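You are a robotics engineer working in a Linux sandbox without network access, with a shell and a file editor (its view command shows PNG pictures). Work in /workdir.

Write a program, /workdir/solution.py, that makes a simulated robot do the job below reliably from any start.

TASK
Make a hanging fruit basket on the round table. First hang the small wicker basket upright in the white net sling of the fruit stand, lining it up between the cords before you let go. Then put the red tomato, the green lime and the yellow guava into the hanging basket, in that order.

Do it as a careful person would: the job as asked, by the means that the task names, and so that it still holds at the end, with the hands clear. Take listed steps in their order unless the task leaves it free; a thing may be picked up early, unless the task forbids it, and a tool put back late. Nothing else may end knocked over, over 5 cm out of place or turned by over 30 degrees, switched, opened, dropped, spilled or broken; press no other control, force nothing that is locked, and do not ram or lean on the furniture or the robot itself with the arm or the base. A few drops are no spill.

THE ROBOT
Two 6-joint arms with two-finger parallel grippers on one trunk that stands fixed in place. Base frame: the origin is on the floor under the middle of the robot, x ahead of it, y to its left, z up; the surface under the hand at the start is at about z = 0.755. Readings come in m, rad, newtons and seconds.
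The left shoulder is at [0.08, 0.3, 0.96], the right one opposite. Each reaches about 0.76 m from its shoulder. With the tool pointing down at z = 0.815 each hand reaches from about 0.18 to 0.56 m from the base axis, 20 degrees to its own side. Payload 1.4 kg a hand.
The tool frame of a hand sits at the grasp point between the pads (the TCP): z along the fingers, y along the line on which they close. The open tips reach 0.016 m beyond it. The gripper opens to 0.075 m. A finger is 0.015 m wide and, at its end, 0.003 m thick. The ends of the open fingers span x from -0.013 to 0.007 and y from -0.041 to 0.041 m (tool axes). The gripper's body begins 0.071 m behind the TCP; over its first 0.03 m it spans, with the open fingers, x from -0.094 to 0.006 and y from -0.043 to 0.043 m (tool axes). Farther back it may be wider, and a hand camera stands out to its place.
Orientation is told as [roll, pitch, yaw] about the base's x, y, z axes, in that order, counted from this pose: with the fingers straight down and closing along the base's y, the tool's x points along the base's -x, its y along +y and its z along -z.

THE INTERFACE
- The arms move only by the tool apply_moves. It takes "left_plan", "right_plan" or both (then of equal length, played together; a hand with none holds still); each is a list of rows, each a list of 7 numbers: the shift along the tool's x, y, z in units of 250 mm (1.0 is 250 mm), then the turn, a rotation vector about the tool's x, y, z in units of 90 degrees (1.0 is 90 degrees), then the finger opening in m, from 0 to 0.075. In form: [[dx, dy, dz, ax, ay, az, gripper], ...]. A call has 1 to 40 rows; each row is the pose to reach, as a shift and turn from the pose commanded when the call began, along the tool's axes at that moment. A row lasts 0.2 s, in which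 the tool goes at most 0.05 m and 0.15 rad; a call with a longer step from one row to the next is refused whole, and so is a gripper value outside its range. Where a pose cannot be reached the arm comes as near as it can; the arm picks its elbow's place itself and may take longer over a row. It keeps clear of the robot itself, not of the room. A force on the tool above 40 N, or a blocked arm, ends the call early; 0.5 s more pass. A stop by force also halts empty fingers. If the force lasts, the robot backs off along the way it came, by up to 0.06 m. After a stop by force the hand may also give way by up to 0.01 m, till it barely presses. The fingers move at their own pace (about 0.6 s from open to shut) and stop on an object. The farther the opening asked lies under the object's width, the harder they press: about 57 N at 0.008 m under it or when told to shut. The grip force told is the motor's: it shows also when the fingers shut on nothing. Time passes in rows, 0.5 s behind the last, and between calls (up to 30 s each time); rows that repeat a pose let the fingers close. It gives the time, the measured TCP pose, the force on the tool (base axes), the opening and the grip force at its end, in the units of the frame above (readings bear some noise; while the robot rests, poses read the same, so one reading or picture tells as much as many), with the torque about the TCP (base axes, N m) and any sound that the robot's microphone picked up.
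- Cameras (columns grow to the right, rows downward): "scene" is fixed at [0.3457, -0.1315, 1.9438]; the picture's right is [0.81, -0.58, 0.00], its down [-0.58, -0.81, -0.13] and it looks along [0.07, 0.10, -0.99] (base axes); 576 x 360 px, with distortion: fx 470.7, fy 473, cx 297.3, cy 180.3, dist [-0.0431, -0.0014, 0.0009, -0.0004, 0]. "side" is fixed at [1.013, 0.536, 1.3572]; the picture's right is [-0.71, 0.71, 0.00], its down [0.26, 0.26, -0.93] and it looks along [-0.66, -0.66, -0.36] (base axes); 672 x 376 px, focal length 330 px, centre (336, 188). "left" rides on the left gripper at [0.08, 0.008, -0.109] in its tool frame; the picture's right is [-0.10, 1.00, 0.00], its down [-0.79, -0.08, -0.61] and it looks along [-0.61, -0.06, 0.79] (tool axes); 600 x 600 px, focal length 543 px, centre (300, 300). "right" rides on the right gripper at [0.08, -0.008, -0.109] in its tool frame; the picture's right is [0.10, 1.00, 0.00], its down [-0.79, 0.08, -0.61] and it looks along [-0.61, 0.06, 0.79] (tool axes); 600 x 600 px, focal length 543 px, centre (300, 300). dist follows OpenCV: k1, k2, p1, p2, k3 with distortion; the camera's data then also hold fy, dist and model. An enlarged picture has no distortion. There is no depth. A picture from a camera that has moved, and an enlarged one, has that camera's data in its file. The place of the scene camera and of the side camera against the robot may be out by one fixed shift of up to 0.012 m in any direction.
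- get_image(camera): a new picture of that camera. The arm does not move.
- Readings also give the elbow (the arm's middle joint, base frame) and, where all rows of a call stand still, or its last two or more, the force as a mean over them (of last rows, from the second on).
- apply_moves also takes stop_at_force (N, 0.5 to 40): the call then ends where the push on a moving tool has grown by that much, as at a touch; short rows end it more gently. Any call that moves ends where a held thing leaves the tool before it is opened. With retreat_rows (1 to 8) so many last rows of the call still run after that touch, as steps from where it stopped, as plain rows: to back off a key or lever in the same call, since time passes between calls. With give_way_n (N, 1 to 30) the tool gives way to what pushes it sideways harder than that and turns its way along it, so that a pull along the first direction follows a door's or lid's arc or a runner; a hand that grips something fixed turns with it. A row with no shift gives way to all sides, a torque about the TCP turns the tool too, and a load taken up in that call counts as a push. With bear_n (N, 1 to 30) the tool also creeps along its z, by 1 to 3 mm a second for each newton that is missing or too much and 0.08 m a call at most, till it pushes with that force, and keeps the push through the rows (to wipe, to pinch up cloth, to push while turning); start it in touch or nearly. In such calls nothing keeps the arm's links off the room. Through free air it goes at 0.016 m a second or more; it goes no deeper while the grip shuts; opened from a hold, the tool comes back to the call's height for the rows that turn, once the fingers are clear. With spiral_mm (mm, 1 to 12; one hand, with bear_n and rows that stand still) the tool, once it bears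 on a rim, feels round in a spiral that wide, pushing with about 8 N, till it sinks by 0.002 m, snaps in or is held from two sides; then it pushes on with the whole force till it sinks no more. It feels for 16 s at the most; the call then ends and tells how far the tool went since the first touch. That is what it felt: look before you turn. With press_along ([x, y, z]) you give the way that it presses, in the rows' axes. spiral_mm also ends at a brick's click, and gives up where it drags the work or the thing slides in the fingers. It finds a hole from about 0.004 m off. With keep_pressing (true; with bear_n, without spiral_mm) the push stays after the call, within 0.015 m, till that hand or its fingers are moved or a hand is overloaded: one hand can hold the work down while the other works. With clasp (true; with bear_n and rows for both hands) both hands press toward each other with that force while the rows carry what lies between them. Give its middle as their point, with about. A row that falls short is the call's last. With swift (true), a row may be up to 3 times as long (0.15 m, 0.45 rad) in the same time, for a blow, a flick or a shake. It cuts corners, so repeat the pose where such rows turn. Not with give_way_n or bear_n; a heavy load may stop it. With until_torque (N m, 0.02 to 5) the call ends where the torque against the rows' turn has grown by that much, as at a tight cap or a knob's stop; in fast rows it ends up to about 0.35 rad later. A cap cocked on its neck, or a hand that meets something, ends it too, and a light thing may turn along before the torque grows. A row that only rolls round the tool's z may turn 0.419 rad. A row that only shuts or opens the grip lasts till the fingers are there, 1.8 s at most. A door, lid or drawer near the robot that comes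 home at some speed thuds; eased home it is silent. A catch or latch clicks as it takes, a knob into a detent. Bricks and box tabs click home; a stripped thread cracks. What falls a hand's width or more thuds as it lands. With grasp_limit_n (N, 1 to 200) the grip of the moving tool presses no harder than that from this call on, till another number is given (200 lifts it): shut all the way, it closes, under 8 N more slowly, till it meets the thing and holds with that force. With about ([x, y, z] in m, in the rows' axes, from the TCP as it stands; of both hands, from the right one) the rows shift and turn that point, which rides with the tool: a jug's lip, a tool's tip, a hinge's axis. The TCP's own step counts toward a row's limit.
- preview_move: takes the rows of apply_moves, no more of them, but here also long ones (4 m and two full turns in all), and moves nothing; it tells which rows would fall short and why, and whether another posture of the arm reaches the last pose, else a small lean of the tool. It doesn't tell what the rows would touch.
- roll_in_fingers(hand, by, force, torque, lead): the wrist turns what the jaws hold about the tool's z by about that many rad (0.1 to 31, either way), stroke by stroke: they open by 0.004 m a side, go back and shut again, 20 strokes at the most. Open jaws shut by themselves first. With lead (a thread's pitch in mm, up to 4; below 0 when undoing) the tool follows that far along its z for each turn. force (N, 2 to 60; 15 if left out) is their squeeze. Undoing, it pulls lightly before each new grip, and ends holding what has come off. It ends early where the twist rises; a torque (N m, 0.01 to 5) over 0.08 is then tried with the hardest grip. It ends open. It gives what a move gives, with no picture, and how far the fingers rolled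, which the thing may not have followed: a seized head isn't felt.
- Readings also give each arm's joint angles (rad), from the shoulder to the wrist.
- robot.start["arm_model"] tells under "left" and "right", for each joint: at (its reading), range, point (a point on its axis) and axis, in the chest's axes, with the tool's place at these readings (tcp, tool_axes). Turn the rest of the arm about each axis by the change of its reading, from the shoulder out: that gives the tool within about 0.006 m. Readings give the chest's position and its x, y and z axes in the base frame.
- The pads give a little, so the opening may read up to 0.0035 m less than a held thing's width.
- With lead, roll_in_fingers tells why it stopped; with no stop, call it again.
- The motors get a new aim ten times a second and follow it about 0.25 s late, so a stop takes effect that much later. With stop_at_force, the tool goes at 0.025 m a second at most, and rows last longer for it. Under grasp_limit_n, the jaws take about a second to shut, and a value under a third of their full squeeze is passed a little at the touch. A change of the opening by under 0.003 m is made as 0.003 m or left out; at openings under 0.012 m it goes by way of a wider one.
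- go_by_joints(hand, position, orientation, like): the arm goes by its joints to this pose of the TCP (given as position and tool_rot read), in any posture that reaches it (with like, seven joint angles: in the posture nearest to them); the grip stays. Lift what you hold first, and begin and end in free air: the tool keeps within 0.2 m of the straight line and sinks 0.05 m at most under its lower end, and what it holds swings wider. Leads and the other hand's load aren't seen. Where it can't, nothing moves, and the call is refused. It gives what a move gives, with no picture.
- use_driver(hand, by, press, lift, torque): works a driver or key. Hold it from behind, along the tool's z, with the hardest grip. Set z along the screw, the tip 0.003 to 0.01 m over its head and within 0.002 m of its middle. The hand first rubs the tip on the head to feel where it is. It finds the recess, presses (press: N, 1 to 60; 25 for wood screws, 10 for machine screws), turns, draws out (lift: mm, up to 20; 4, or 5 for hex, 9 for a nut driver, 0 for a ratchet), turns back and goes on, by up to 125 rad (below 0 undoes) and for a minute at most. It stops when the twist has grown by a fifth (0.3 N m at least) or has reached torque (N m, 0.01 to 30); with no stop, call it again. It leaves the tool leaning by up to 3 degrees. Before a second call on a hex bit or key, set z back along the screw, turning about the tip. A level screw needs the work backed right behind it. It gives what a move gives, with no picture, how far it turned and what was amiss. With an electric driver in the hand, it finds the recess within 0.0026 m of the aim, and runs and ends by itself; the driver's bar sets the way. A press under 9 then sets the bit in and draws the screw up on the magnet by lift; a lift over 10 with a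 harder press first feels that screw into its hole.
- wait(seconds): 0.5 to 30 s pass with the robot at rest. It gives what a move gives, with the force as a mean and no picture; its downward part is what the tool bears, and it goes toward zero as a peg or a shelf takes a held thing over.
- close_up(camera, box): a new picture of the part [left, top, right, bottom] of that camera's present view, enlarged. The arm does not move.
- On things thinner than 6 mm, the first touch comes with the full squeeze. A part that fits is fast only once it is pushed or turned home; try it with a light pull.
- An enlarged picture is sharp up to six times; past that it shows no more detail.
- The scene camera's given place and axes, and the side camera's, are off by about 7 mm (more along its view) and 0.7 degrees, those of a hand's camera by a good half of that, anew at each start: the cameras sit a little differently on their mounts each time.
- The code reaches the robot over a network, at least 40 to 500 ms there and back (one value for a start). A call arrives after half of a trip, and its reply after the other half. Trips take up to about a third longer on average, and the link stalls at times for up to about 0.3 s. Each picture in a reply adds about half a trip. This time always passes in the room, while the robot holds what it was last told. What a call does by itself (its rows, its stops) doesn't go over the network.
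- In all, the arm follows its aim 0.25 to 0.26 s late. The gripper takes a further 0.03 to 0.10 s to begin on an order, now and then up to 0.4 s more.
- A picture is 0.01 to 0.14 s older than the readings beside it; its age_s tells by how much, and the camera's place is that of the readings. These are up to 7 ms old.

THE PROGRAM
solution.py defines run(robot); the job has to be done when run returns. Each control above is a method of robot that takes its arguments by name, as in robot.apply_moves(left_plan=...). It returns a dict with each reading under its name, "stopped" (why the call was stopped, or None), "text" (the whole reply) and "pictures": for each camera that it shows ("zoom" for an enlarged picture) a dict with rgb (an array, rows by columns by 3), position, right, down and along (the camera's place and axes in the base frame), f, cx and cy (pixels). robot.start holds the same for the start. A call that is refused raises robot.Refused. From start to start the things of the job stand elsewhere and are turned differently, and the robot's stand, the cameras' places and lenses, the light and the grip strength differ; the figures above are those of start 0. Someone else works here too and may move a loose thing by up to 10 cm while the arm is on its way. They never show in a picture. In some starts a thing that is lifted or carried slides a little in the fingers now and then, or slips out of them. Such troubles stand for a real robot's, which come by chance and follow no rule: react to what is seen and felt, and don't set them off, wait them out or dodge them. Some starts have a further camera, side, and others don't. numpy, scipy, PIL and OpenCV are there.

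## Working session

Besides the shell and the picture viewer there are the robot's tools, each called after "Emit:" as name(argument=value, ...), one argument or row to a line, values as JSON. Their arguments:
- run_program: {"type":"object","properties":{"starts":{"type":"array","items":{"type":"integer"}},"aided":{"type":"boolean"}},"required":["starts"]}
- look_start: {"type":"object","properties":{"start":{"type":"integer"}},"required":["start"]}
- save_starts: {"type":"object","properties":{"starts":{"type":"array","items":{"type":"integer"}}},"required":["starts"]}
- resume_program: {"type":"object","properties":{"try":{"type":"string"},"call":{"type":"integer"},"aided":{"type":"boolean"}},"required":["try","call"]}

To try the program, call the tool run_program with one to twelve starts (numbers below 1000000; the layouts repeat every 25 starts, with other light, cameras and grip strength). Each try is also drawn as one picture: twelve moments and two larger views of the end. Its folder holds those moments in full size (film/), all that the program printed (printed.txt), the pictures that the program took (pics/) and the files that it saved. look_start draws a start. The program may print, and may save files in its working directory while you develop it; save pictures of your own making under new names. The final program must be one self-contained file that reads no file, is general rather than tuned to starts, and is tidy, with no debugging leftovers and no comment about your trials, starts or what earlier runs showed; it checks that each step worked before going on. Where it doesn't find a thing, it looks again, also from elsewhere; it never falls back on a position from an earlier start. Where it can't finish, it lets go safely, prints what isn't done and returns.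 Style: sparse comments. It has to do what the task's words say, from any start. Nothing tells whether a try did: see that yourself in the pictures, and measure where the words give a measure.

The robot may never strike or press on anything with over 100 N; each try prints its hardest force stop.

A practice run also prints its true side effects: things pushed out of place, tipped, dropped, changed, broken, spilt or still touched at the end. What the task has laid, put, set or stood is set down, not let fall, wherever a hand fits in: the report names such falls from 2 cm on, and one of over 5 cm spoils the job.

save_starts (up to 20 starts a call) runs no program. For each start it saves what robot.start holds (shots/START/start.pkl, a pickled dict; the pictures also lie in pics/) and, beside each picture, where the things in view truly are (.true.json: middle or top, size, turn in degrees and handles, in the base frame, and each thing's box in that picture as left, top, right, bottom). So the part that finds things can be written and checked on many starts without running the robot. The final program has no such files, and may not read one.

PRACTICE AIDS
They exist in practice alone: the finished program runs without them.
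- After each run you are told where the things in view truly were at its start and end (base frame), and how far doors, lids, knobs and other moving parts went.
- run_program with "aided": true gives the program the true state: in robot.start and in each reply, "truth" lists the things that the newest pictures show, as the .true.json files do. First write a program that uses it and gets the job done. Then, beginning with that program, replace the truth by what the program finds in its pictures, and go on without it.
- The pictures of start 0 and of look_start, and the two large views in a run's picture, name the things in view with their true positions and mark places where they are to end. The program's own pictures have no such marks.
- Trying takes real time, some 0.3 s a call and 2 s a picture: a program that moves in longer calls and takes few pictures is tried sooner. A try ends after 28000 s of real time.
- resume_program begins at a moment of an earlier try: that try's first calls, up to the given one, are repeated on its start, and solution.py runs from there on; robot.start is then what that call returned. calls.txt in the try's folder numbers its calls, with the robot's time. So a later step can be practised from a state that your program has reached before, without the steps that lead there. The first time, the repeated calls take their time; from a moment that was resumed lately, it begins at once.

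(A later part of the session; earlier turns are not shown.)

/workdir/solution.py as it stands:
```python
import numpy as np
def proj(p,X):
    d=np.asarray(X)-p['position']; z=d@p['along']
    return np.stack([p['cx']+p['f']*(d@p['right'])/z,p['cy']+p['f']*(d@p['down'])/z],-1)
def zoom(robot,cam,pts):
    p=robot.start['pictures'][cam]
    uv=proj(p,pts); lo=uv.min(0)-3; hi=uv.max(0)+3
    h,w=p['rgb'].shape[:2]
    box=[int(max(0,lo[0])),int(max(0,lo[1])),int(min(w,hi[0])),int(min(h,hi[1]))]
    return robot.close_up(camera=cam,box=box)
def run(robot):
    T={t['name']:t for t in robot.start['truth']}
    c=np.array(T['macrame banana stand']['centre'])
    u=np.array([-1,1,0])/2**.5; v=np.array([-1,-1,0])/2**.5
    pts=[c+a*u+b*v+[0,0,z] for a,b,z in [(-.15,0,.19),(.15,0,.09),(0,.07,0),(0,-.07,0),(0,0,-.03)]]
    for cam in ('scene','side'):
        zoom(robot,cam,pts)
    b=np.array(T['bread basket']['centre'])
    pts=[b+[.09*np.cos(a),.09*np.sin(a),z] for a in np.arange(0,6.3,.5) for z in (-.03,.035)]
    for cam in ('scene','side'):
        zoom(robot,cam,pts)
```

View /tmp/m.png

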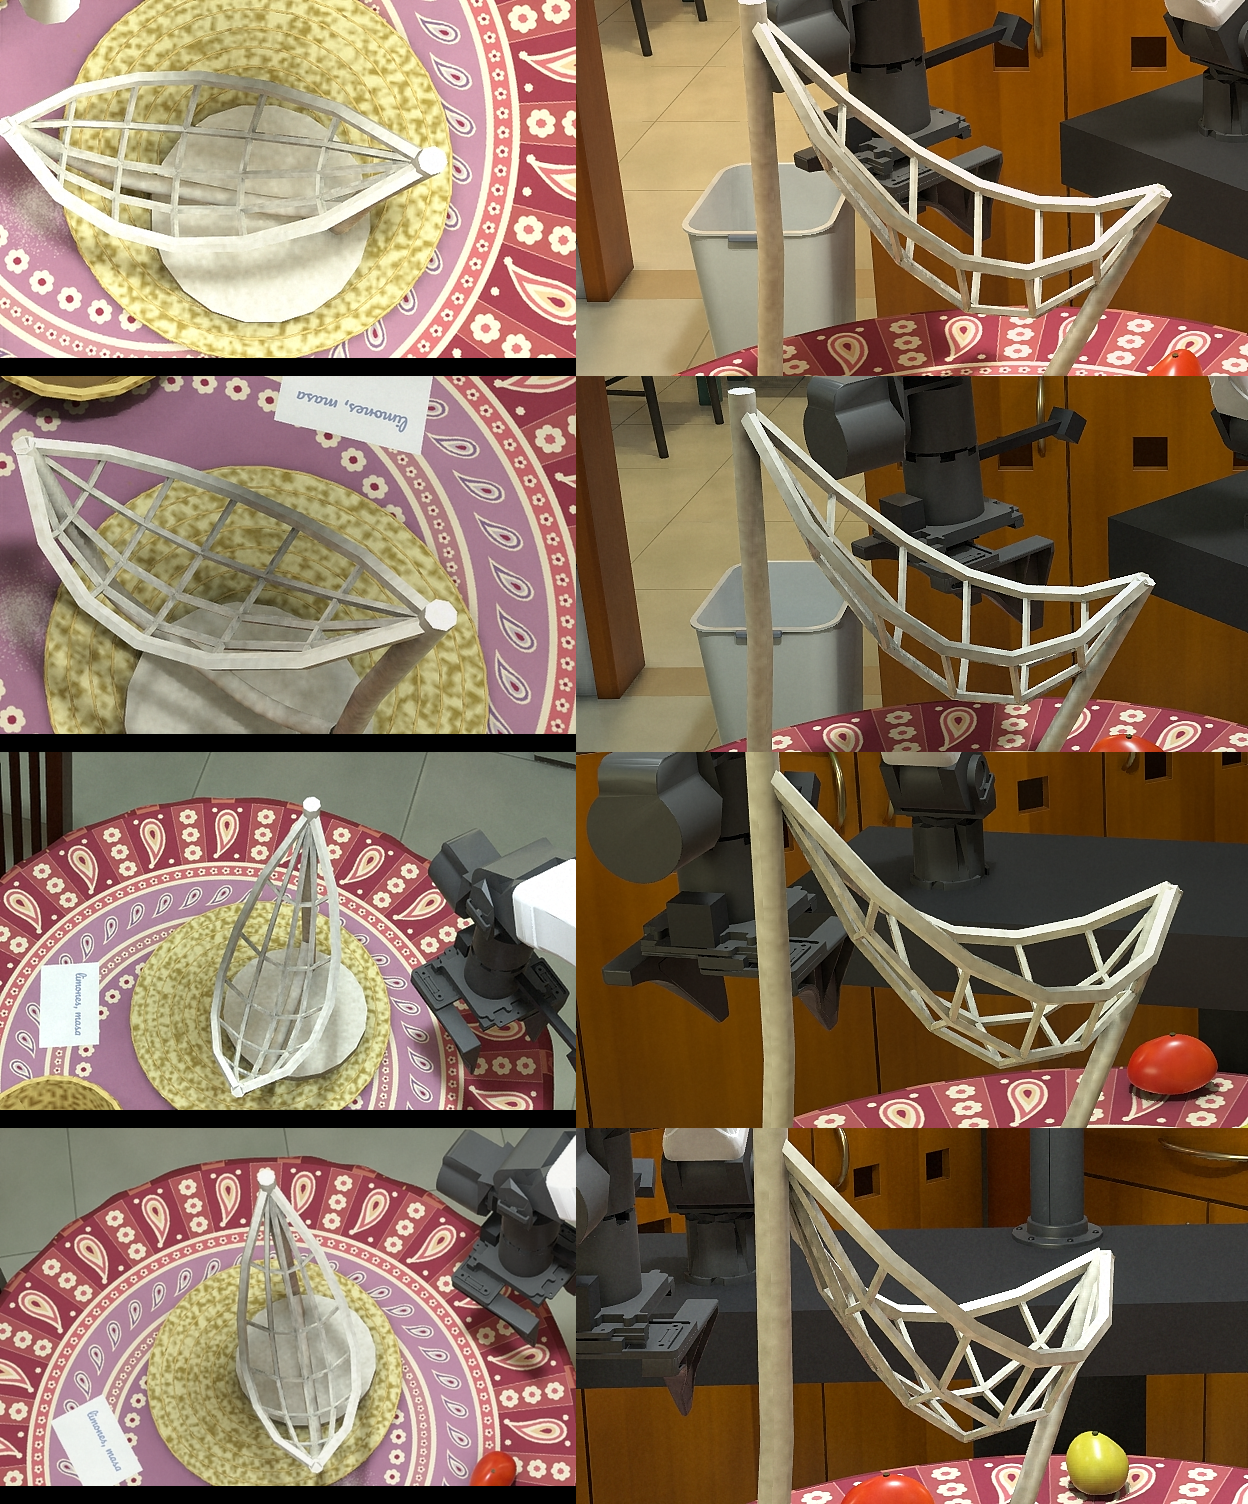

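```bash
mkdir -p /workdir/src && cd /workdir
cat > src/base0.py <<'E'
import numpy as np, cv2, pickle
from scipy.spatial.transform import Rotation as Rot, Slerp
R0=np.diag([-1.,1,-1]); UP=np.array([0,0,1.])
def unit(v):
    v=np.asarray(v,float); return v/np.linalg.norm(v,axis=-1,keepdims=True)
def rv(v): return Rot.from_rotvec(v).as_matrix()
def vec(R): return Rot.from_matrix(R).as_rotvec()
def rpy(a): return Rot.from_euler('xyz',a).as_matrix()@R0
def aim(az,pitch,roll=0.):
    return rv([0,0,az])@rv([0,-pitch,0])@R0@rv([0,0,roll])
class Kin:
    def __init__(s,start,side):
        m=start['arm_model'][side]; s.side=side
        C=np.array(start['chest axes']).T; c=np.array(start['chest position'])
        k=[0,1,3,4,5,6]
        s.at=np.array(m['at'])[k]; s.lim=np.array(m['range'])[k]
        s.pt=np.array(m['point'])[k]@C.T+c; s.ax=unit(np.array(m['axis'])[k]@C.T)
        s.p0=C@np.array(m['tcp'])+c; s.R0=rv(vec(C@np.array(m['tool_axes']).T))
    def fk(s,q):
        R=np.eye(3); t=np.zeros(3); pts=[];axs=[]
        for i in range(6):
            pts.append(R@s.pt[i]+t); axs.append(R@s.ax[i])
            Q=cv2.Rodrigues(s.ax[i]*(q[i]-s.at[i]))[0]
            t=R@(s.pt[i]-Q@s.pt[i])+t; R=R@Q
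        return R@s.p0+t,R@s.R0,np.array(pts),np.array(axs)
    def ik(s,p,R,q=None):
        q=(s.at if q is None else q).copy()
        for it in range(60):
            a,A,pts,axs=s.fk(q)
            e=np.r_[p-a,0.2*cv2.Rodrigues(R@A.T)[0].ravel()]
            if np.linalg.norm(e)<2e-4: break
            J=np.vstack([np.cross(axs,a-pts).T,0.2*axs.T])
            d=np.linalg.solve(J.T@J+1e-4*np.eye(6),J.T@e)
            q=np.clip(q+d*min(1,0.4/np.abs(d).max()),s.lim[:,0],s.lim[:,1])
        return q,np.linalg.norm(e)
class Arm:
    def __init__(s,robot,side,log):
        s.robot=robot; s.side=side; s.kin=Kin(robot.start,side); s.log=log
        s.read(robot.start); s.cp,s.cR=s.p.copy(),s.R.copy(); s.grip=s.open
    def read(s,r):
        s.r=r; s.p=np.array(r[s.side+'_position']); s.R=rpy(r[s.side+'_tool_rot']); s.open=r[s.side+'_opening']
        s.q=np.array(r[s.side+'_joint angles'])[[0,1,3,4,5,6]]; s.F=np.array(r[s.side+'_wrist_force'])
    def rows(s,poses,grip=None,step=0.03,turn=0.12):
        if grip is not None: s.grip=grip
        out=[]; a,A=s.cp,s.cR
        for p,R in poses:
            p=np.asarray(p,float); w=vec(A.T@R)
            n=max(1,int(np.ceil(max(np.linalg.norm(p-a)/step,np.linalg.norm(w)/turn))))
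            out+=[(a+(p-a)*k/n,A@rv(w*k/n)) for k in range(1,n+1)]
            a,A=p,R
        return out
    def go(s,poses,grip=None,step=0.03,turn=0.12,**kw):
        out=s.rows(poses,grip,step,turn)
        for i in range(0,len(out),40):
            part=out[i:i+40]
            plan=[[*(s.cR.T@(p-s.cp)/0.25),*(vec(s.cR.T@R)/(np.pi/2)),s.grip] for p,R in part]
            r=s.robot.apply_moves(**{s.side+'_plan':[[float(x) for x in w] for w in plan]},**kw)
            s.cp,s.cR=part[-1]; s.read(r)
            s.log.append({k:v for k,v in r.items() if k!='pictures'}|{'side':s.side,'cp':s.cp,'cR':s.cR})
            print(s.side,'t',r['t'],'p',s.p,'err mm',np.round((s.p-s.cp)*1e3,1),'deg',np.round(np.degrees(vec(s.R@s.cR.T)),1),'open',s.open,'F',s.F,r['stopped'] or '')
            if r['stopped']: print(r['text']); return r
        return r
def truth(r,name):
    for t in r['truth']:
        if name in t['name']: return t
E
cat > src/e1.py <<'E'
def run(robot):
    log=[]
    L=Arm(robot,'left',log); R=Arm(robot,'right',log)
    c=np.array(truth(robot.start,'stand')['centre'])
    tgt=c+[-0.01,0.01,0.08]
    for A,views in ((R,[(35,75,.34),(20,60,.30),(45,90,.34),(10,80,.33)]),(L,[(-45,75,.34),(-30,60,.3),(-60,70,.33),(-45,90,.36)])):
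        for az,el,d in views:
            Rt=aim(np.radians(az),np.radians(el-38))
            look=Rt@[-0.61,0,0.79]
            look=rv(Rt[:,1]*-0.22)@look if False else look
            cam=tgt-d*(rv(Rt[:,1]*0.2)@look)
            p=cam-Rt@[0.08,0,-0.109]
            q,e=A.kin.ik(p,Rt)
            print(A.side,az,el,p,q.round(2),e)
            if e<1e-3:
                A.go([(p,Rt)])
                r=robot.get_image(camera=A.side)
    robot.get_image(camera='side')
    pickle.dump(log,open('log.pkl','wb'))
E
cat src/base0.py src/e1.py > solution.py
cat > /tmp/t.py <<'E'
exec(open('src/base0.py').read())
st=pickle.load(open('shots/0/start.pkl','rb'))
c=np.array([.543,-.119,.939]); tgt=c+[-0.01,0.01,0.08]
for side,views in (('right',[(35,75,.34),(20,60,.30),(45,90,.34),(10,80,.33)]),('left',[(-45,75,.34),(-30,60,.3),(-60,70,.33),(-45,90,.36)])):
    K=Kin(st,side)
    for az,el,d in views:
        Rt=aim(np.radians(az),np.radians(el-38)); look=Rt@[-0.61,0,0.79]
        l2=rv(Rt[:,1]*0.2)@look
        p=tgt-d*l2-Rt@[0.08,0,-0.109]
        print(side,az,el,look.round(2),l2.round(2),p.round(3),K.ik(p,Rt)[0].round(2),K.ik(p,Rt)[1])
E
python3 /tmp/t.py
```

```text
right 35 75 [ 0.79  0.55 -0.26] [ 0.73  0.51 -0.45] [ 0.391 -0.208  1.133] [ 0.19  0.02  1.26  1.27  1.32 -0.34] 5.351737846195761e-05
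right 20 60 [ 0.81  0.29 -0.5 ] [ 0.7   0.25 -0.67] [ 0.431 -0.146  1.147] [0.4  0.69 0.13 1.54 1.59 0.04] 0.057281217502696845
right 45 90 [ 0.71  0.71 -0.01] [ 0.69  0.69 -0.2 ] [ 0.394 -0.248  1.084] [-0.08 -0.2   1.77  0.88  0.93 -0.63] 2.3650983212691885e-05
right 10 80 [ 0.97  0.17 -0.18] [ 0.91  0.16 -0.37] [ 0.362 -0.139  1.114] [ 0.58 -0.11  1.51  1.05  1.84  0.31] 0.00010572991920899985
left -45 75 [ 0.68 -0.68 -0.26] [ 0.63 -0.63 -0.45] [0.41  0.014 1.133] [ 0.67  0.51  0.6   1.38  1.5  -0.09] 4.839953728279684e-05
left -30 60 [ 0.75 -0.43 -0.5 ] [ 0.64 -0.37 -0.67] [ 0.439 -0.055  1.147] [0.76 0.66 0.51 1.35 1.66 0.22] 0.07261227362343052
left -60 70 [ 0.47 -0.81 -0.35] [ 0.42 -0.73 -0.53] [0.456 0.025 1.142] [ 0.56  0.83  0.05  1.54  1.32 -0.42] 0.035928269887007924
left -45 90 [ 0.71 -0.71 -0.01] [ 0.69 -0.69 -0.2 ] [0.38  0.044 1.088] [ 0.64 -0.07  1.69  0.62  1.45 -0.09] 4.2806879321436204e-05
```

```bash
cd /workdir && python3 - <<'E'
s=open('src/e1.py').read()
s=s.replace("    robot.get_image(camera='side')","").replace("                r=robot.get_image(camera=A.side)","                r=robot.get_image(camera=A.side)\n        A.go([([0.3,0.3*np.sign(A.kin.p0[1]),1.05],aim(0,0.6))])")
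s=s.replace("(20,60,.30)","(20,70,.33)").replace("(-30,60,.3),(-60,70,.33)","(-25,76,.35),(-70,80,.35)")
open('src/e1.py','w').write(s)
E
cat src/base0.py src/e1.py > solution.py
```

```text
(no output)
```

Emit:
run_program(
  starts=[0],
  aided=true,
)

```text
start 0: the program ran to its end; ended at 21 s after 16 calls; force stops 0; side effects: none; picture: runs/005_start0/film.png
truly, at the start (base frame, m): bread basket middle [0.53, 0.17, 0.789], turned -48.0 degrees; macrame banana stand middle [0.543, -0.119, 0.939], turned 135.0 degrees; plum tomato middle [0.334, -0.116, 0.778], turned 18.0 degrees; lime middle [0.412, 0.096, 0.777], turned 79.0 degrees; guava middle [0.245, -0.028, 0.777], turned -75.0 degrees; straw mat middle [0.61, -0.128, 0.757], turned 135.0 degrees; shopping note middle [0.731, 0.066, 0.755], its own corners [[0.796, 0.075, 0.755], [0.696, 0.121, 0.755], [0.666, 0.058, 0.755], [0.766, 0.011, 0.756]], 100% lying open
truly, at the end (base frame, m): bread basket middle [0.53, 0.17, 0.789], turned -48.0 degrees; macrame banana stand middle [0.543, -0.119, 0.939], turned 135.0 degrees; plum tomato middle [0.334, -0.116, 0.778], turned 18.0 degrees; lime middle [0.412, 0.096, 0.777], turned 79.0 degrees; guava middle [0.245, -0.028, 0.777], turned -75.0 degrees
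truly, parts that move: fan pull chain slides from 0 (shut) to 18 (open) mm: -0 at the start, -0 to -0 on the way, -0 at the end
right 35 75 [ 0.39091653 -0.20848791  1.13302442] [ 0.19  0.02  1.26  1.27  1.32 -0.34] 5.351737846195761e-05
right t 2.4 p [ 0.3918 -0.2092  1.1267] err mm [ 0.9 -0.7 -6.3] deg [-0.2  0.5 -0.6] open 0.075 F [2.2 0.8 0.3] 
right 20 70 [ 0.38793977 -0.16179761  1.14245045] [0.41 0.16 1.02 1.4  1.6  0.05] 0.00013274255323169855
right t 4.0 p [ 0.3873 -0.1621  1.142 ] err mm [-0.6 -0.3 -0.5] deg [ 0.2 -0.4  0.3] open 0.075 F [-7.6 -3.7 -8.4] 
right 45 90 [ 0.39366224 -0.24833776  1.08424648] [-0.08 -0.2   1.77  0.88  0.93 -0.63] 2.3650983212691885e-05
right t 6.1 p [ 0.3939 -0.2484  1.0848] err mm [ 0.2 -0.1  0.6] deg [-0.1  0.4 -0.6] open 0.075 F [0.7 0.1 0. ] 
right 10 80 [ 0.36217367 -0.13912129  1.11376891] [ 0.58 -0.11  1.51  1.05  1.84  0.31] 0.00010572991920899985
right t 8.3 p [ 0.3604 -0.1406  1.1136] err mm [-1.8 -1.5 -0.2] deg [-0.1 -0.1  0.4] open 0.075 F [-3.8 -4.2 -6.7] 
right t 10.7 p [ 0.2992 -0.3006  1.0506] err mm [-0.8 -0.6  0.6] deg [ 0.2 -0.  -0.2] open 0.075 F [2.7 1.2 3.4] 
left -45 75 [0.410351   0.013649   1.13302442] [ 0.67  0.51  0.6   1.38  1.5  -0.09] 4.839953728279684e-05
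left t 14.2 p [0.4094 0.0142 1.1368] err mm [-1.   0.6  3.8] deg [-0.4 -0.3  0.2] open 0.075 F [-6.6  6.5 -7.8] 
left -25 76 [ 0.36587446 -0.03106808  1.13432167] [0.89 0.55 0.53 1.45 1.84 0.37] 4.7986965167787846e-05
left t 15.7 p [ 0.3659 -0.0296  1.1387] err mm [0.  1.5 4.4] deg [-0.7 -0.4 -0. ] open 0.075 F [-4.2  5.6 -5.8] 
left -70 80 [0.46733286 0.07141898 1.12117748] [ 0.39  0.72  0.31  1.54  1.05 -0.69] 0.011313721722987329
left -45 90 [0.37984457 0.04415543 1.0883237 ] [ 0.64 -0.07  1.69  0.62  1.45 -0.09] 4.2806879321436204e-05
left t 17.6 p [0.3806 0.0419 1.0863] err mm [ 0.8 -2.3 -2. ] deg [0.6 0.3 0.2] open 0.075 F [ 4.6 -3.2  4.4] 
left t 20.6 p [0.3013 0.2988 1.0518] err mm [ 1.3 -1.2  1.8] deg [ 0.1 -0.4  0.2] open 0.075 F [ 2.9 -1.7  1.9]
```

```bash
cd /workdir && cat > mont.py <<'E'
import sys
from PIL import Image, ImageDraw
# usage: mont.py cols scale files...
cols=int(sys.argv[1]); sc=float(sys.argv[2]); fs=sys.argv[3:]
ims=[Image.open(f).convert('RGB') for f in fs]
w=int(max(i.width for i in ims)*sc); h=int(max(i.height for i in ims)*sc)
W=Image.new('RGB',(w*cols,h*((len(ims)+cols-1)//cols)))
for k,(i,f) in enumerate(zip(ims,fs)):
    i=i.resize((int(i.width*sc),int(i.height*sc)),Image.LANCZOS)
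    ImageDraw.Draw(i).text((2,2),'/'.join(f.split('/')[1:]).replace('pics/','').replace('.png',''),fill=(0,255,255))
    W.paste(i,(w*(k%cols),h*(k//cols)))
W.save('/tmp/m.png')
E
ls runs/005_start0 runs/005_start0/pics; python3 mont.py 4 0.75 $(ls runs/005_start0/pics/0*.png | grep -v 000_)
```

```text
runs/005_start0:
calls.txt
film
film.png
log.pkl
pics
printed.txt
solution.py

runs/005_start0/pics:
000_left.json
000_left.png
000_right.json
000_right.png
000_scene.json
000_scene.png
000_side.json
000_side.png
002_right.json
002_right.png
004_right.json
004_right.png
007_right.json
007_right.png
009_right.json
009_right.png
013_left.json
013_left.png
015_left.json
015_left.png
017_left.json
017_left.png
```

View /tmp/m.png

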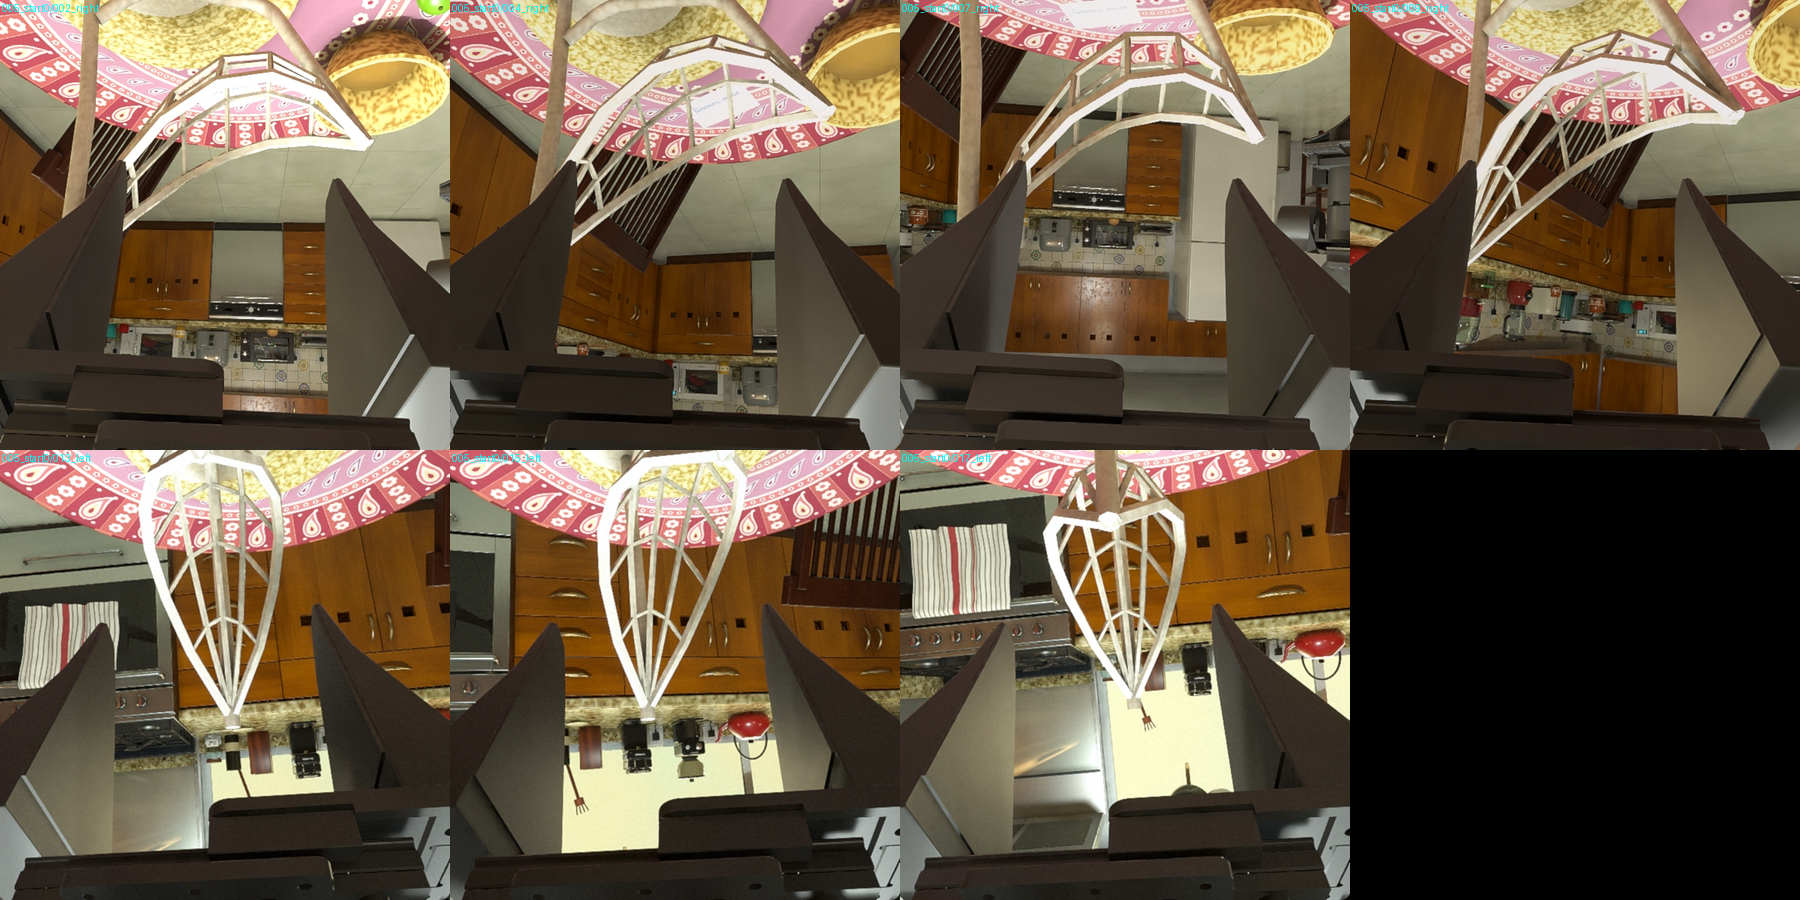

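```bash
cd /workdir && cat > dev.py <<'E'
import numpy as np, cv2, json, pickle, glob, os
from PIL import Image
def loadpic(f):
    f=f[:-4] if f.endswith('.png') else f
    p=json.load(open(f+'.json')); p={k:(np.array(v) if isinstance(v,list) else v) for k,v in p.items()}
    p['rgb']=np.array(Image.open(f+'.png').convert('RGB')); return p
U=np.array([-1,1,0])/2**.5; V=np.array([-1,-1,0])/2**.5
def shot_truth(s):
    T={}
    for f in glob.glob(f'shots/{s%25}/pics/*.true.json'):
        for t in json.load(open(f))['things']: T[t['name']]=t
    return T
def stand_origin(s):
    c=np.array(shot_truth(s)['macrame banana stand']['centre']); return c-0.062*U-[0,0,.18]
E
cat > /tmp/t.py <<'E'
exec(open('dev.py').read())
def hit(p,uv,o,axis,val):
    d=p['along']+p['right']*(uv[0]-p['cx'])/p['f']+p['down']*(uv[1]-p['cy'])/p['f']
    M=np.array([U,V,[0,0,1]]); c=M@(p['position']-o); d=M@d
    return (c+d*(val-c[axis])/d[axis]).round(4)
p=loadpic('runs/004_start4/pics/002_zoom'); o=stand_origin(4)
for n,uv,v in [('top',(166,16),0),('att',(176,42),0),('tip',(571,204),0),('n6',(507,264),-.038),('n5',(444,286),-.05),('n4',(379,281),-.052),('b5',(379,321),-.02),('b',(444,322),-.02),('b',(507,296),-.012),('b',(314,274),-.02),('postlow',(189,370),0),('arm',(480,370),0),('f',(392,208),.05),('f',(452,220),.047),('f',(510,220),.03),('f',(327,171),.05)]:
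    print(n,hit(p,uv,o,1,v))
p=loadpic('runs/003_start0/pics/001_zoom'); o=stand_origin(0)
for n,uv,v in [('top',(229,33),0),('foot',(238,288),0),('arm0',(243,234),0),('arm1',(290,255),0),('arm2',(352,242),0),('arm3',(378,228),0),('tip',(437,130),0),('base near top',(283,331),-.085),('base near bot',(283,343),-.085)]:
    print(n,hit(p,uv,o,1,v))
p=loadpic('runs/004_start0/pics/001_zoom')
for n,uv,z in [('top',(431,161),.36),('tip',(8,126),.275),('e',(200,77),.24),('e',(180,245),.24),('i',(190,128),.2),('i',(184,175),.2)]:
    print(n,hit(p,uv,o,2,z))
E
python3 /tmp/t.py; python3 -c "
from PIL import Image
a=Image.open('runs/004_start4/pics/002_zoom.png').crop((140,0,600,376)).resize((1150,940),Image.LANCZOS); a.save('/tmp/m.png')"
```

```text
top [-0.0379  0.      0.3703]
att [-0.0339  0.      0.3546]
tip [0.1945 0.     0.2508]
n6 [ 0.1569 -0.038   0.2289]
n5 [ 0.1207 -0.05    0.2208]
n4 [ 0.0834 -0.052   0.2253]
b5 [ 0.0767 -0.02    0.1826]
b [ 0.1163 -0.02    0.1815]
b [ 0.1547 -0.012   0.1949]
b [ 0.0394 -0.02    0.2147]
postlow [-0.0487  0.      0.1384]
arm [0.1355 0.     0.1366]
f [0.0781 0.05   0.2276]
f [0.1168 0.047  0.2202]
f [0.1553 0.03   0.2273]
f [0.038  0.05   0.2536]
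top [-0.0308  0.      0.3786]
foot [-0.0525 -0.      0.0375]
arm0 [-0.0387  0.      0.118 ]
arm1 [0.0182 0.     0.0874]
arm2 [0.0978 0.     0.1065]
arm3 [0.131  0.     0.1268]
tip [0.2042 0.     0.26  ]
base near top [ 0.0215 -0.085   0.0369]
base near bot [ 0.0202 -0.085   0.0194]
top [-0.0196 -0.0017  0.36  ]
tip [0.2125 0.0035 0.275 ]
e [ 0.0995 -0.0526  0.24  ]
e [0.096 0.054 0.24 ]
i [ 0.0969 -0.0266  0.2   ]
i [0.0962 0.0046 0.2   ]
```

View /tmp/m.png

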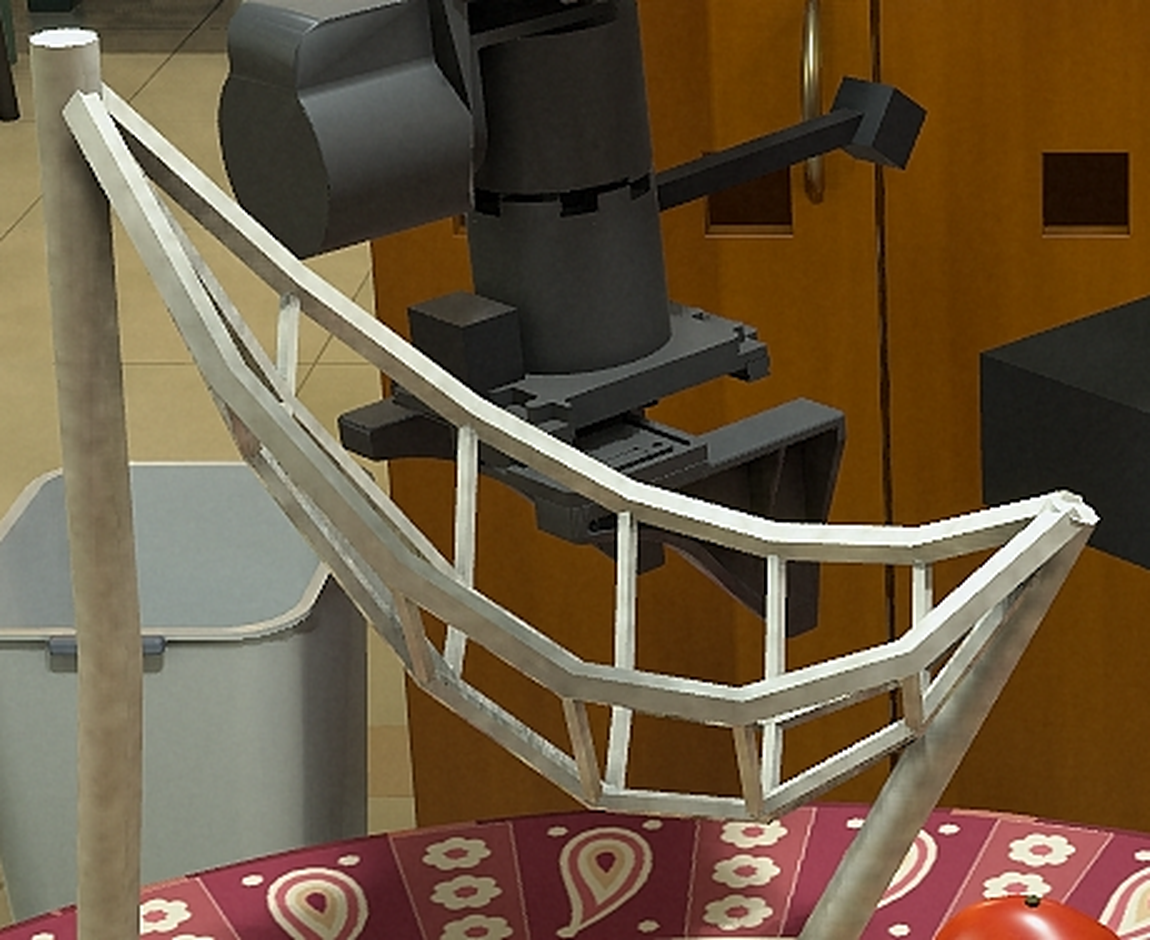

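```bash
cd /workdir && python3 mont.py 3 0.9 runs/004_start{0,4,8}/pics/003_zoom.png runs/004_start{4,8,15}/pics/004_zoom.png
```

```text
(no output)
```

View /tmp/m.png

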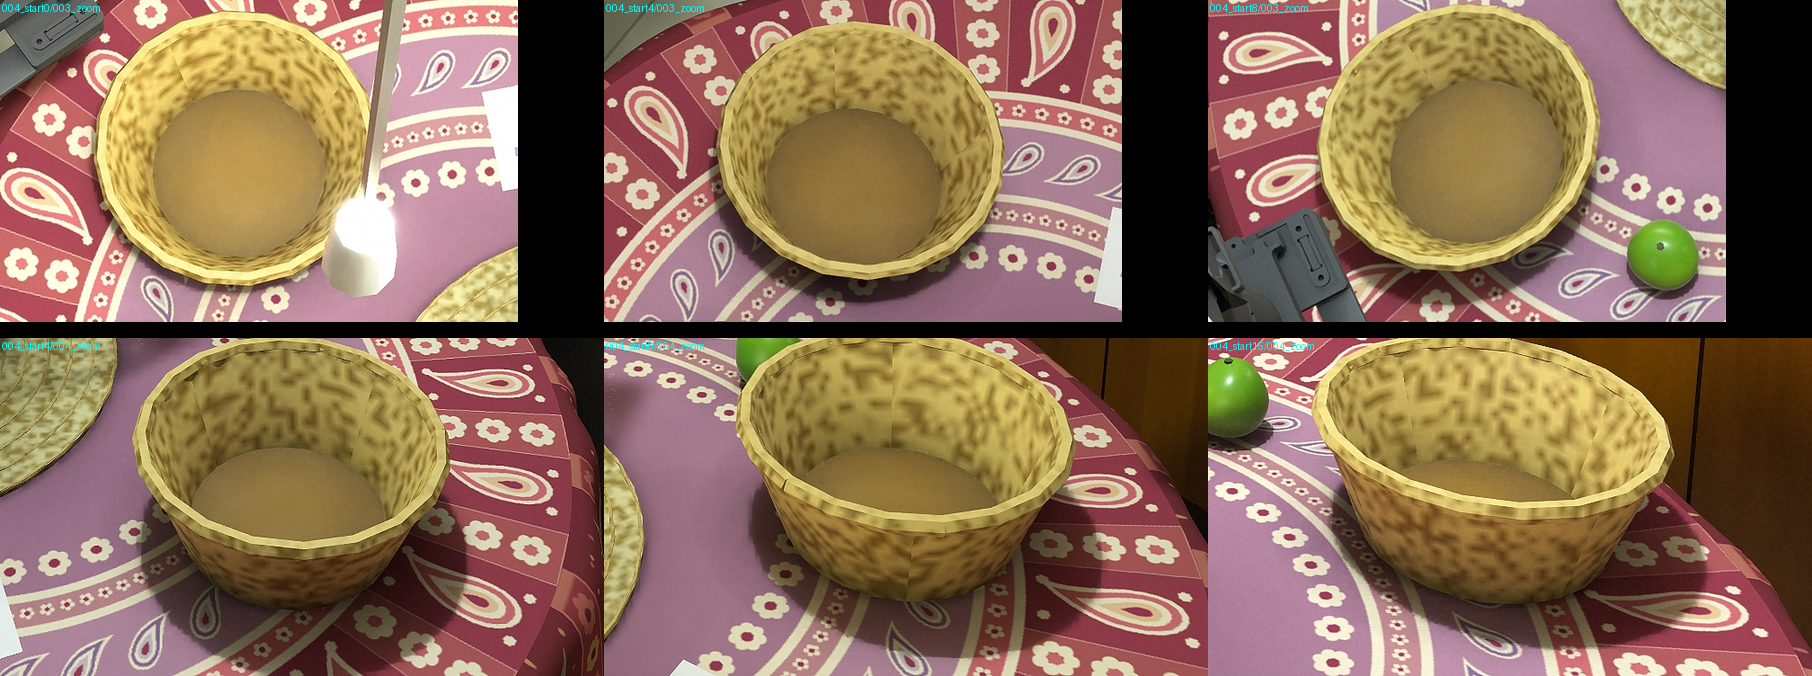

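```bash
cd /workdir && cat > fitmodel.py <<'E'
exec(open('dev.py').read())
from scipy.optimize import least_squares
from scipy.spatial.transform import Rotation as Rot
def cam_of(p): return p['position'],np.array([p['right'],p['down'],p['along']])
def pr(p,c,M,X):
    d=(X-c)@M.T
    return np.stack([p['cx']+p['f']*d[:,0]/d[:,2],p['cy']+p['f']*d[:,1]/d[:,2]],1),d[:,2]
def tube(P,r,step=0.008,skip=0.):
    X=[];T=[]
    for a,b in zip(P[:-1],P[1:]):
        for t in (0.25,0.5,0.75): X.append(a+(b-a)*t);T.append((b-a)/np.linalg.norm(b-a))
    X=np.array(X);T=np.array(T)
    return np.r_[X,X],np.r_[T,T],np.r_[np.full(len(X),r),np.full(len(X),-r)]
def ring(c,a,b,n=40):
    t=np.arange(n)*2*np.pi/n
    T=np.c_[-a*np.sin(t),b*np.cos(t),0*t]
    return np.c_[a*np.cos(t),b*np.sin(t),0*t]+c,T/np.linalg.norm(T,axis=1)[:,None]
def edges(p,c,M,X,T,r):
    uv,z=pr(p,c,M,X); t=pr(p,c,M,X+1e-4*T)[0]-uv; t/=np.linalg.norm(t,axis=1)[:,None]
    n=np.c_[-t[:,1],t[:,0]]
    return uv+n*(r*p['f']/z)[:,None],n
def search(p,uv,n,S):
    s=np.arange(-S,S+.1,.5); t=np.c_[n[:,1],-n[:,0]]
    im=p['f32']; acc=0
    for k in (-3,-1.5,0,1.5,3):
        g=(uv[:,None]+n[:,None]*s[None,:,None]+t[:,None]*k-0.5).astype(np.float32)
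        acc=acc+cv2.remap(im,g[...,0],g[...,1],cv2.INTER_LINEAR,borderMode=cv2.BORDER_REPLICATE)/5
    G=np.linalg.norm(np.gradient(acc,axis=1),axis=2)*2
    Gs=G/(G+15)*np.exp(-.5*(s/(S*.6))**2)*(G>=np.maximum(np.roll(G,1,1),np.roll(G,-1,1)))
    k=Gs.argmax(1); w=G[np.arange(len(k)),k]
    return uv+n*s[k][:,None],np.clip((w-4)/15,0,1)
def draw(p,uv,n,col=(0,255,0),sc=2):
    im=cv2.resize(p['rgb'],None,fx=sc,fy=sc,interpolation=cv2.INTER_CUBIC); t=np.c_[n[:,1],-n[:,0]]
    for a,b in zip((uv-2*t)*sc-.5,(uv+2*t)*sc-.5): cv2.line(im,tuple(np.round(a).astype(int).tolist()),tuple(np.round(b).astype(int).tolist()),col,1)
    return im
names='u0 u1 u2 u3 u4 u5 u6 z0 z1 z2 z3 z4 z5 z6 w1 w2 w3 w4 w5 iz1 iz2 iz3 iz4 iz5 iw1 iw2 iw3 iw4 iw5 re ri pu0 pu1 pu2 pr au1 az1 au2 az2 ar bz bu'.split()
x0=np.array([-.03,.009,.048,.087,.126,.165,.204,.345,.287,.246,.221,.214,.223,.248,.027,.046,.053,.046,.027,.265,.208,.178,.176,.2,.009,.015,.018,.015,.009,.004,.0022,-.045,-.04,-.032,.008,.03,.075,.135,.12,.007,.02,0])
def stand(x):
    u=x[:7];z=x[7:14];w=np.r_[0,x[14:19],0];iz=np.r_[z[0],x[19:24],z[6]];iw=np.r_[0,x[24:29],0];re,ri,p0,p1,p2,rp,au1,az1,au2,az2,ar,bz,bu=x[29:]
    L=[]
    for s in (1,-1):
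        L.append(tube(np.c_[u,s*w,z],re)); L.append(tube(np.c_[u,s*iw,iz][1:-1],ri))
        for k in range(1,6): L.append(tube(np.array([[u[k],s*w[k],z[k]],[u[k],s*iw[k],iz[k]]]),ri))
    L.append(tube(np.array([[p0,0,.03],[(p0+p1)/2,0,.11],[p1,0,.19],[(p1+p2)/2,0,.275],[p2,0,.36]]),rp))
    L.append(tube(np.array([[au1,0,az1],[au2,0,az2],[(au2+u[6])/2,0,(az2+z[6])/2]]),ar))
    X,T=ring([bu,0,bz],.085,.085); L.append((X,T,0*X[:,0]))
    return [np.concatenate(a) for a in zip(*L)]
def corr(p,y):
    c,M=p['c'],p['M']; Q=Rot.from_rotvec(y[3:]).as_matrix(); o=p['piv']
    return Q@(c-o)+o+y[:3],M@Q.T
def coarse(p,X,T,r,S):
    g=cv2.GaussianBlur(p['f32'],(0,0),1.2); gx=cv2.Sobel(g,-1,1,0)/8; gy=cv2.Sobel(g,-1,0,1)/8
    E=[]
    for k in range(8):
        a=k*np.pi/8; e=np.linalg.norm(gx*np.cos(a)+gy*np.sin(a),axis=2); m=np.sqrt((gx**2+gy**2).sum(2))+1e-3
        E.append(cv2.GaussianBlur((e/m)**8*m/(m+8),(0,0),2))
    E=np.array(E); E-=E.mean(0)
    best=(-1,)
    for roll in np.radians([-4,-2,0,2,4]):
      for dz in (-.02,0,.02):
        c=p['c']+p['M'][2]*dz; M=Rot.from_rotvec([0,0,roll]).as_matrix()@p['M']
        uv,n=edges(p,c,M,X,T,r); k=np.round(np.arctan2(n[:,1],n[:,0])/(np.pi/8)).astype(int)%8
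        d=np.arange(-S,S+1,2); h,w=E.shape[1:]
        sc=E[k[:,None,None],np.clip(uv[:,1].astype(int)[:,None,None]+d[:,None],0,h-1),np.clip(uv[:,0].astype(int)[:,None,None]+d,0,w-1)].mean(0)
        i,j=np.unravel_index(sc.argmax(),sc.shape)
        if sc.max()>best[0]: best=(sc.max(),c,Rot.from_rotvec([-d[i]/p['f'],d[j]/p['f'],0]).as_matrix()@M,d[j],d[i],roll,dz)
    print(np.round([best[0],*best[3:]],3))
    p['c'],p['M']=best[1:3]
def bundle(P,model,x0,sig,Ss):
    x=np.r_[x0,np.zeros(6*len(P))]; nx=len(x0)
    for S in Ss:
        m=model(x[:nx]); obs=[]
        for i,p in enumerate(P):
            uv,n=edges(p,*corr(p,x[nx+6*i:nx+6*i+6]),*m); q,w=search(p,uv,n,S)
            h,wd=p['rgb'].shape[:2]; w=w*(uv[:,0]>4)*(uv[:,1]>4)*(uv[:,0]<wd-4)*(uv[:,1]<h-4)
            obs.append((q,n,w))
        def res(x):
            m=model(x[:nx]); R=[(x[:nx]-x0)/sig]
            for i,p in enumerate(P):
                y=x[nx+6*i:nx+6*i+6]; q,n,w=obs[i]
                R+=[((edges(p,*corr(p,y),*m)[0]-q)*n).sum(1)*w,y/([.01]*3+[p['sr']]*3)*1.0]
            return np.concatenate(R)
        x=least_squares(res,x,loss='cauchy',f_scale=S/4,max_nfev=6,x_scale=1e-3).x
    return x
if __name__=='__main__':
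    P=[]
    B=np.array([U,V,[0,0,1]])
    for f,s in [(f'runs/004_start{s}/pics/00{k}_zoom',s) for s in (0,4,8,15) for k in (1,2)]+[('runs/003_start0/pics/001_zoom',0)]+[(f[:-4],0) for f in sorted(glob.glob('runs/005_start0/pics/0*.png')) if '000_' not in f]:
        p=loadpic(f); c,M=cam_of(p); p['c']=B@(c-stand_origin(s)); p['M']=M@B.T; p['f32']=cv2.GaussianBlur(p['rgb'].astype(np.float32),(0,0),.7)
        p['piv']=np.array([.1,0,.25]); p['sr']=.012 if 'zoom' in f else .04
        coarse(p,*stand(x0),60); P.append(p)
    x=bundle(P,stand,x0,.01,[10,8,6,4,3,3]); nx=len(x0)
    print(dict(zip(names,x[:nx].round(4).tolist())))
    os.makedirs('/tmp/o',exist_ok=True)
    for i,p in enumerate(P):
        c,M=corr(p,x[nx+6*i:nx+6*i+6]); c0,M0=cam_of(p)
        print(i,np.degrees(Rot.from_matrix((M@B).T@M0).as_rotvec()).round(1))
        Image.fromarray(draw(p,*edges(p,c,M,*stand(x[:nx])),sc=1)).save(f'/tmp/o/{i:02}.png')
E
time python3 fitmodel.py; python3 mont.py 3 1 /tmp/o/0{0,3,5,8}.png /tmp/o/{09,15}.png
```

```text
[  0.17  -12.    -20.      0.035  -0.02 ]
[ 2.12e-01  1.00e+01 -2.20e+01  3.50e-02  2.00e-02]
[ 0.139 10.     4.     0.    -0.02 ]
[ 0.191 -6.    -8.     0.035  0.02 ]
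[  0.164 -10.    -12.      0.      0.   ]
[ 0.179 -2.    -6.     0.035 -0.02 ]
[ 0.136  4.    -8.     0.035  0.   ]
[ 1.59e-01 -3.40e+01 -8.00e+00  0.00e+00 -2.00e-02]
[  0.265   2.    -12.      0.      0.   ]
[ 0.17  -6.    22.    -0.035  0.   ]
[ 0.142  2.    26.    -0.035  0.   ]
[  0.171 -10.     10.     -0.035   0.   ]
[ 0.175  4.    30.     0.     0.   ]
[  0.127 -18.     16.      0.      0.02 ]
[  0.119 -18.    -16.      0.035  -0.02 ]
[  0.122 -14.     -4.      0.      0.   ]
{'u0': -0.0257, 'u1': 0.01, 'u2': 0.0481, 'u3': 0.0861, 'u4': 0.1247, 'u5': 0.164, 'u6': 0.1997, 'z0': 0.3414, 'z1': 0.2875, 'z2': 0.2467, 'z3': 0.222, 'z4': 0.2132, 'z5': 0.2206, 'z6': 0.2446, 'w1': 0.0276, 'w2': 0.0459, 'w3': 0.0515, 'w4': 0.0463, 'w5': 0.0293, 'iz1': 0.2665, 'iz2': 0.2118, 'iz3': 0.1775, 'iz4': 0.1759, 'iz5': 0.1966, 'iw1': 0.0103, 'iw2': 0.0179, 'iw3': 0.02, 'iw4': 0.0181, 'iw5': 0.0077, 're': 0.0046, 'ri': 0.002, 'pu0': -0.0491, 'pu1': -0.0352, 'pu2': -0.0319, 'pr': 0.0081, 'au1': 0.0288, 'az1': 0.0808, 'au2': 0.1372, 'az2': 0.116, 'ar': 0.007, 'bz': 0.0183, 'bu': 0.0019}
0 [-0.1 -0.3  2.6]
1 [ 2.  -0.4  0.7]
2 [0.1 0.8 0.7]
3 [2.1 0.4 0.5]
4 [0.3 0.4 0.2]
5 [ 1.6 -0.1  0.6]
6 [ 0.6 -0.2  2.1]
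7 [ 0.7 -2.3 -0.4]
8 [ 1.5 -1.5 -0.8]
9 [-0.5  4.3  1.9]
10 [-0.9  5.1  2.8]
11 [0.1 3.6 2.5]
12 [-1.5  4.4  1.5]
13 [2.7 1.  1.6]
14 [-2.2 -0.7  2.3]
15 [-0.6 -0.8  1.6]
real	0m19.532s
user	0m25.748s
sys	0m0.474s
```

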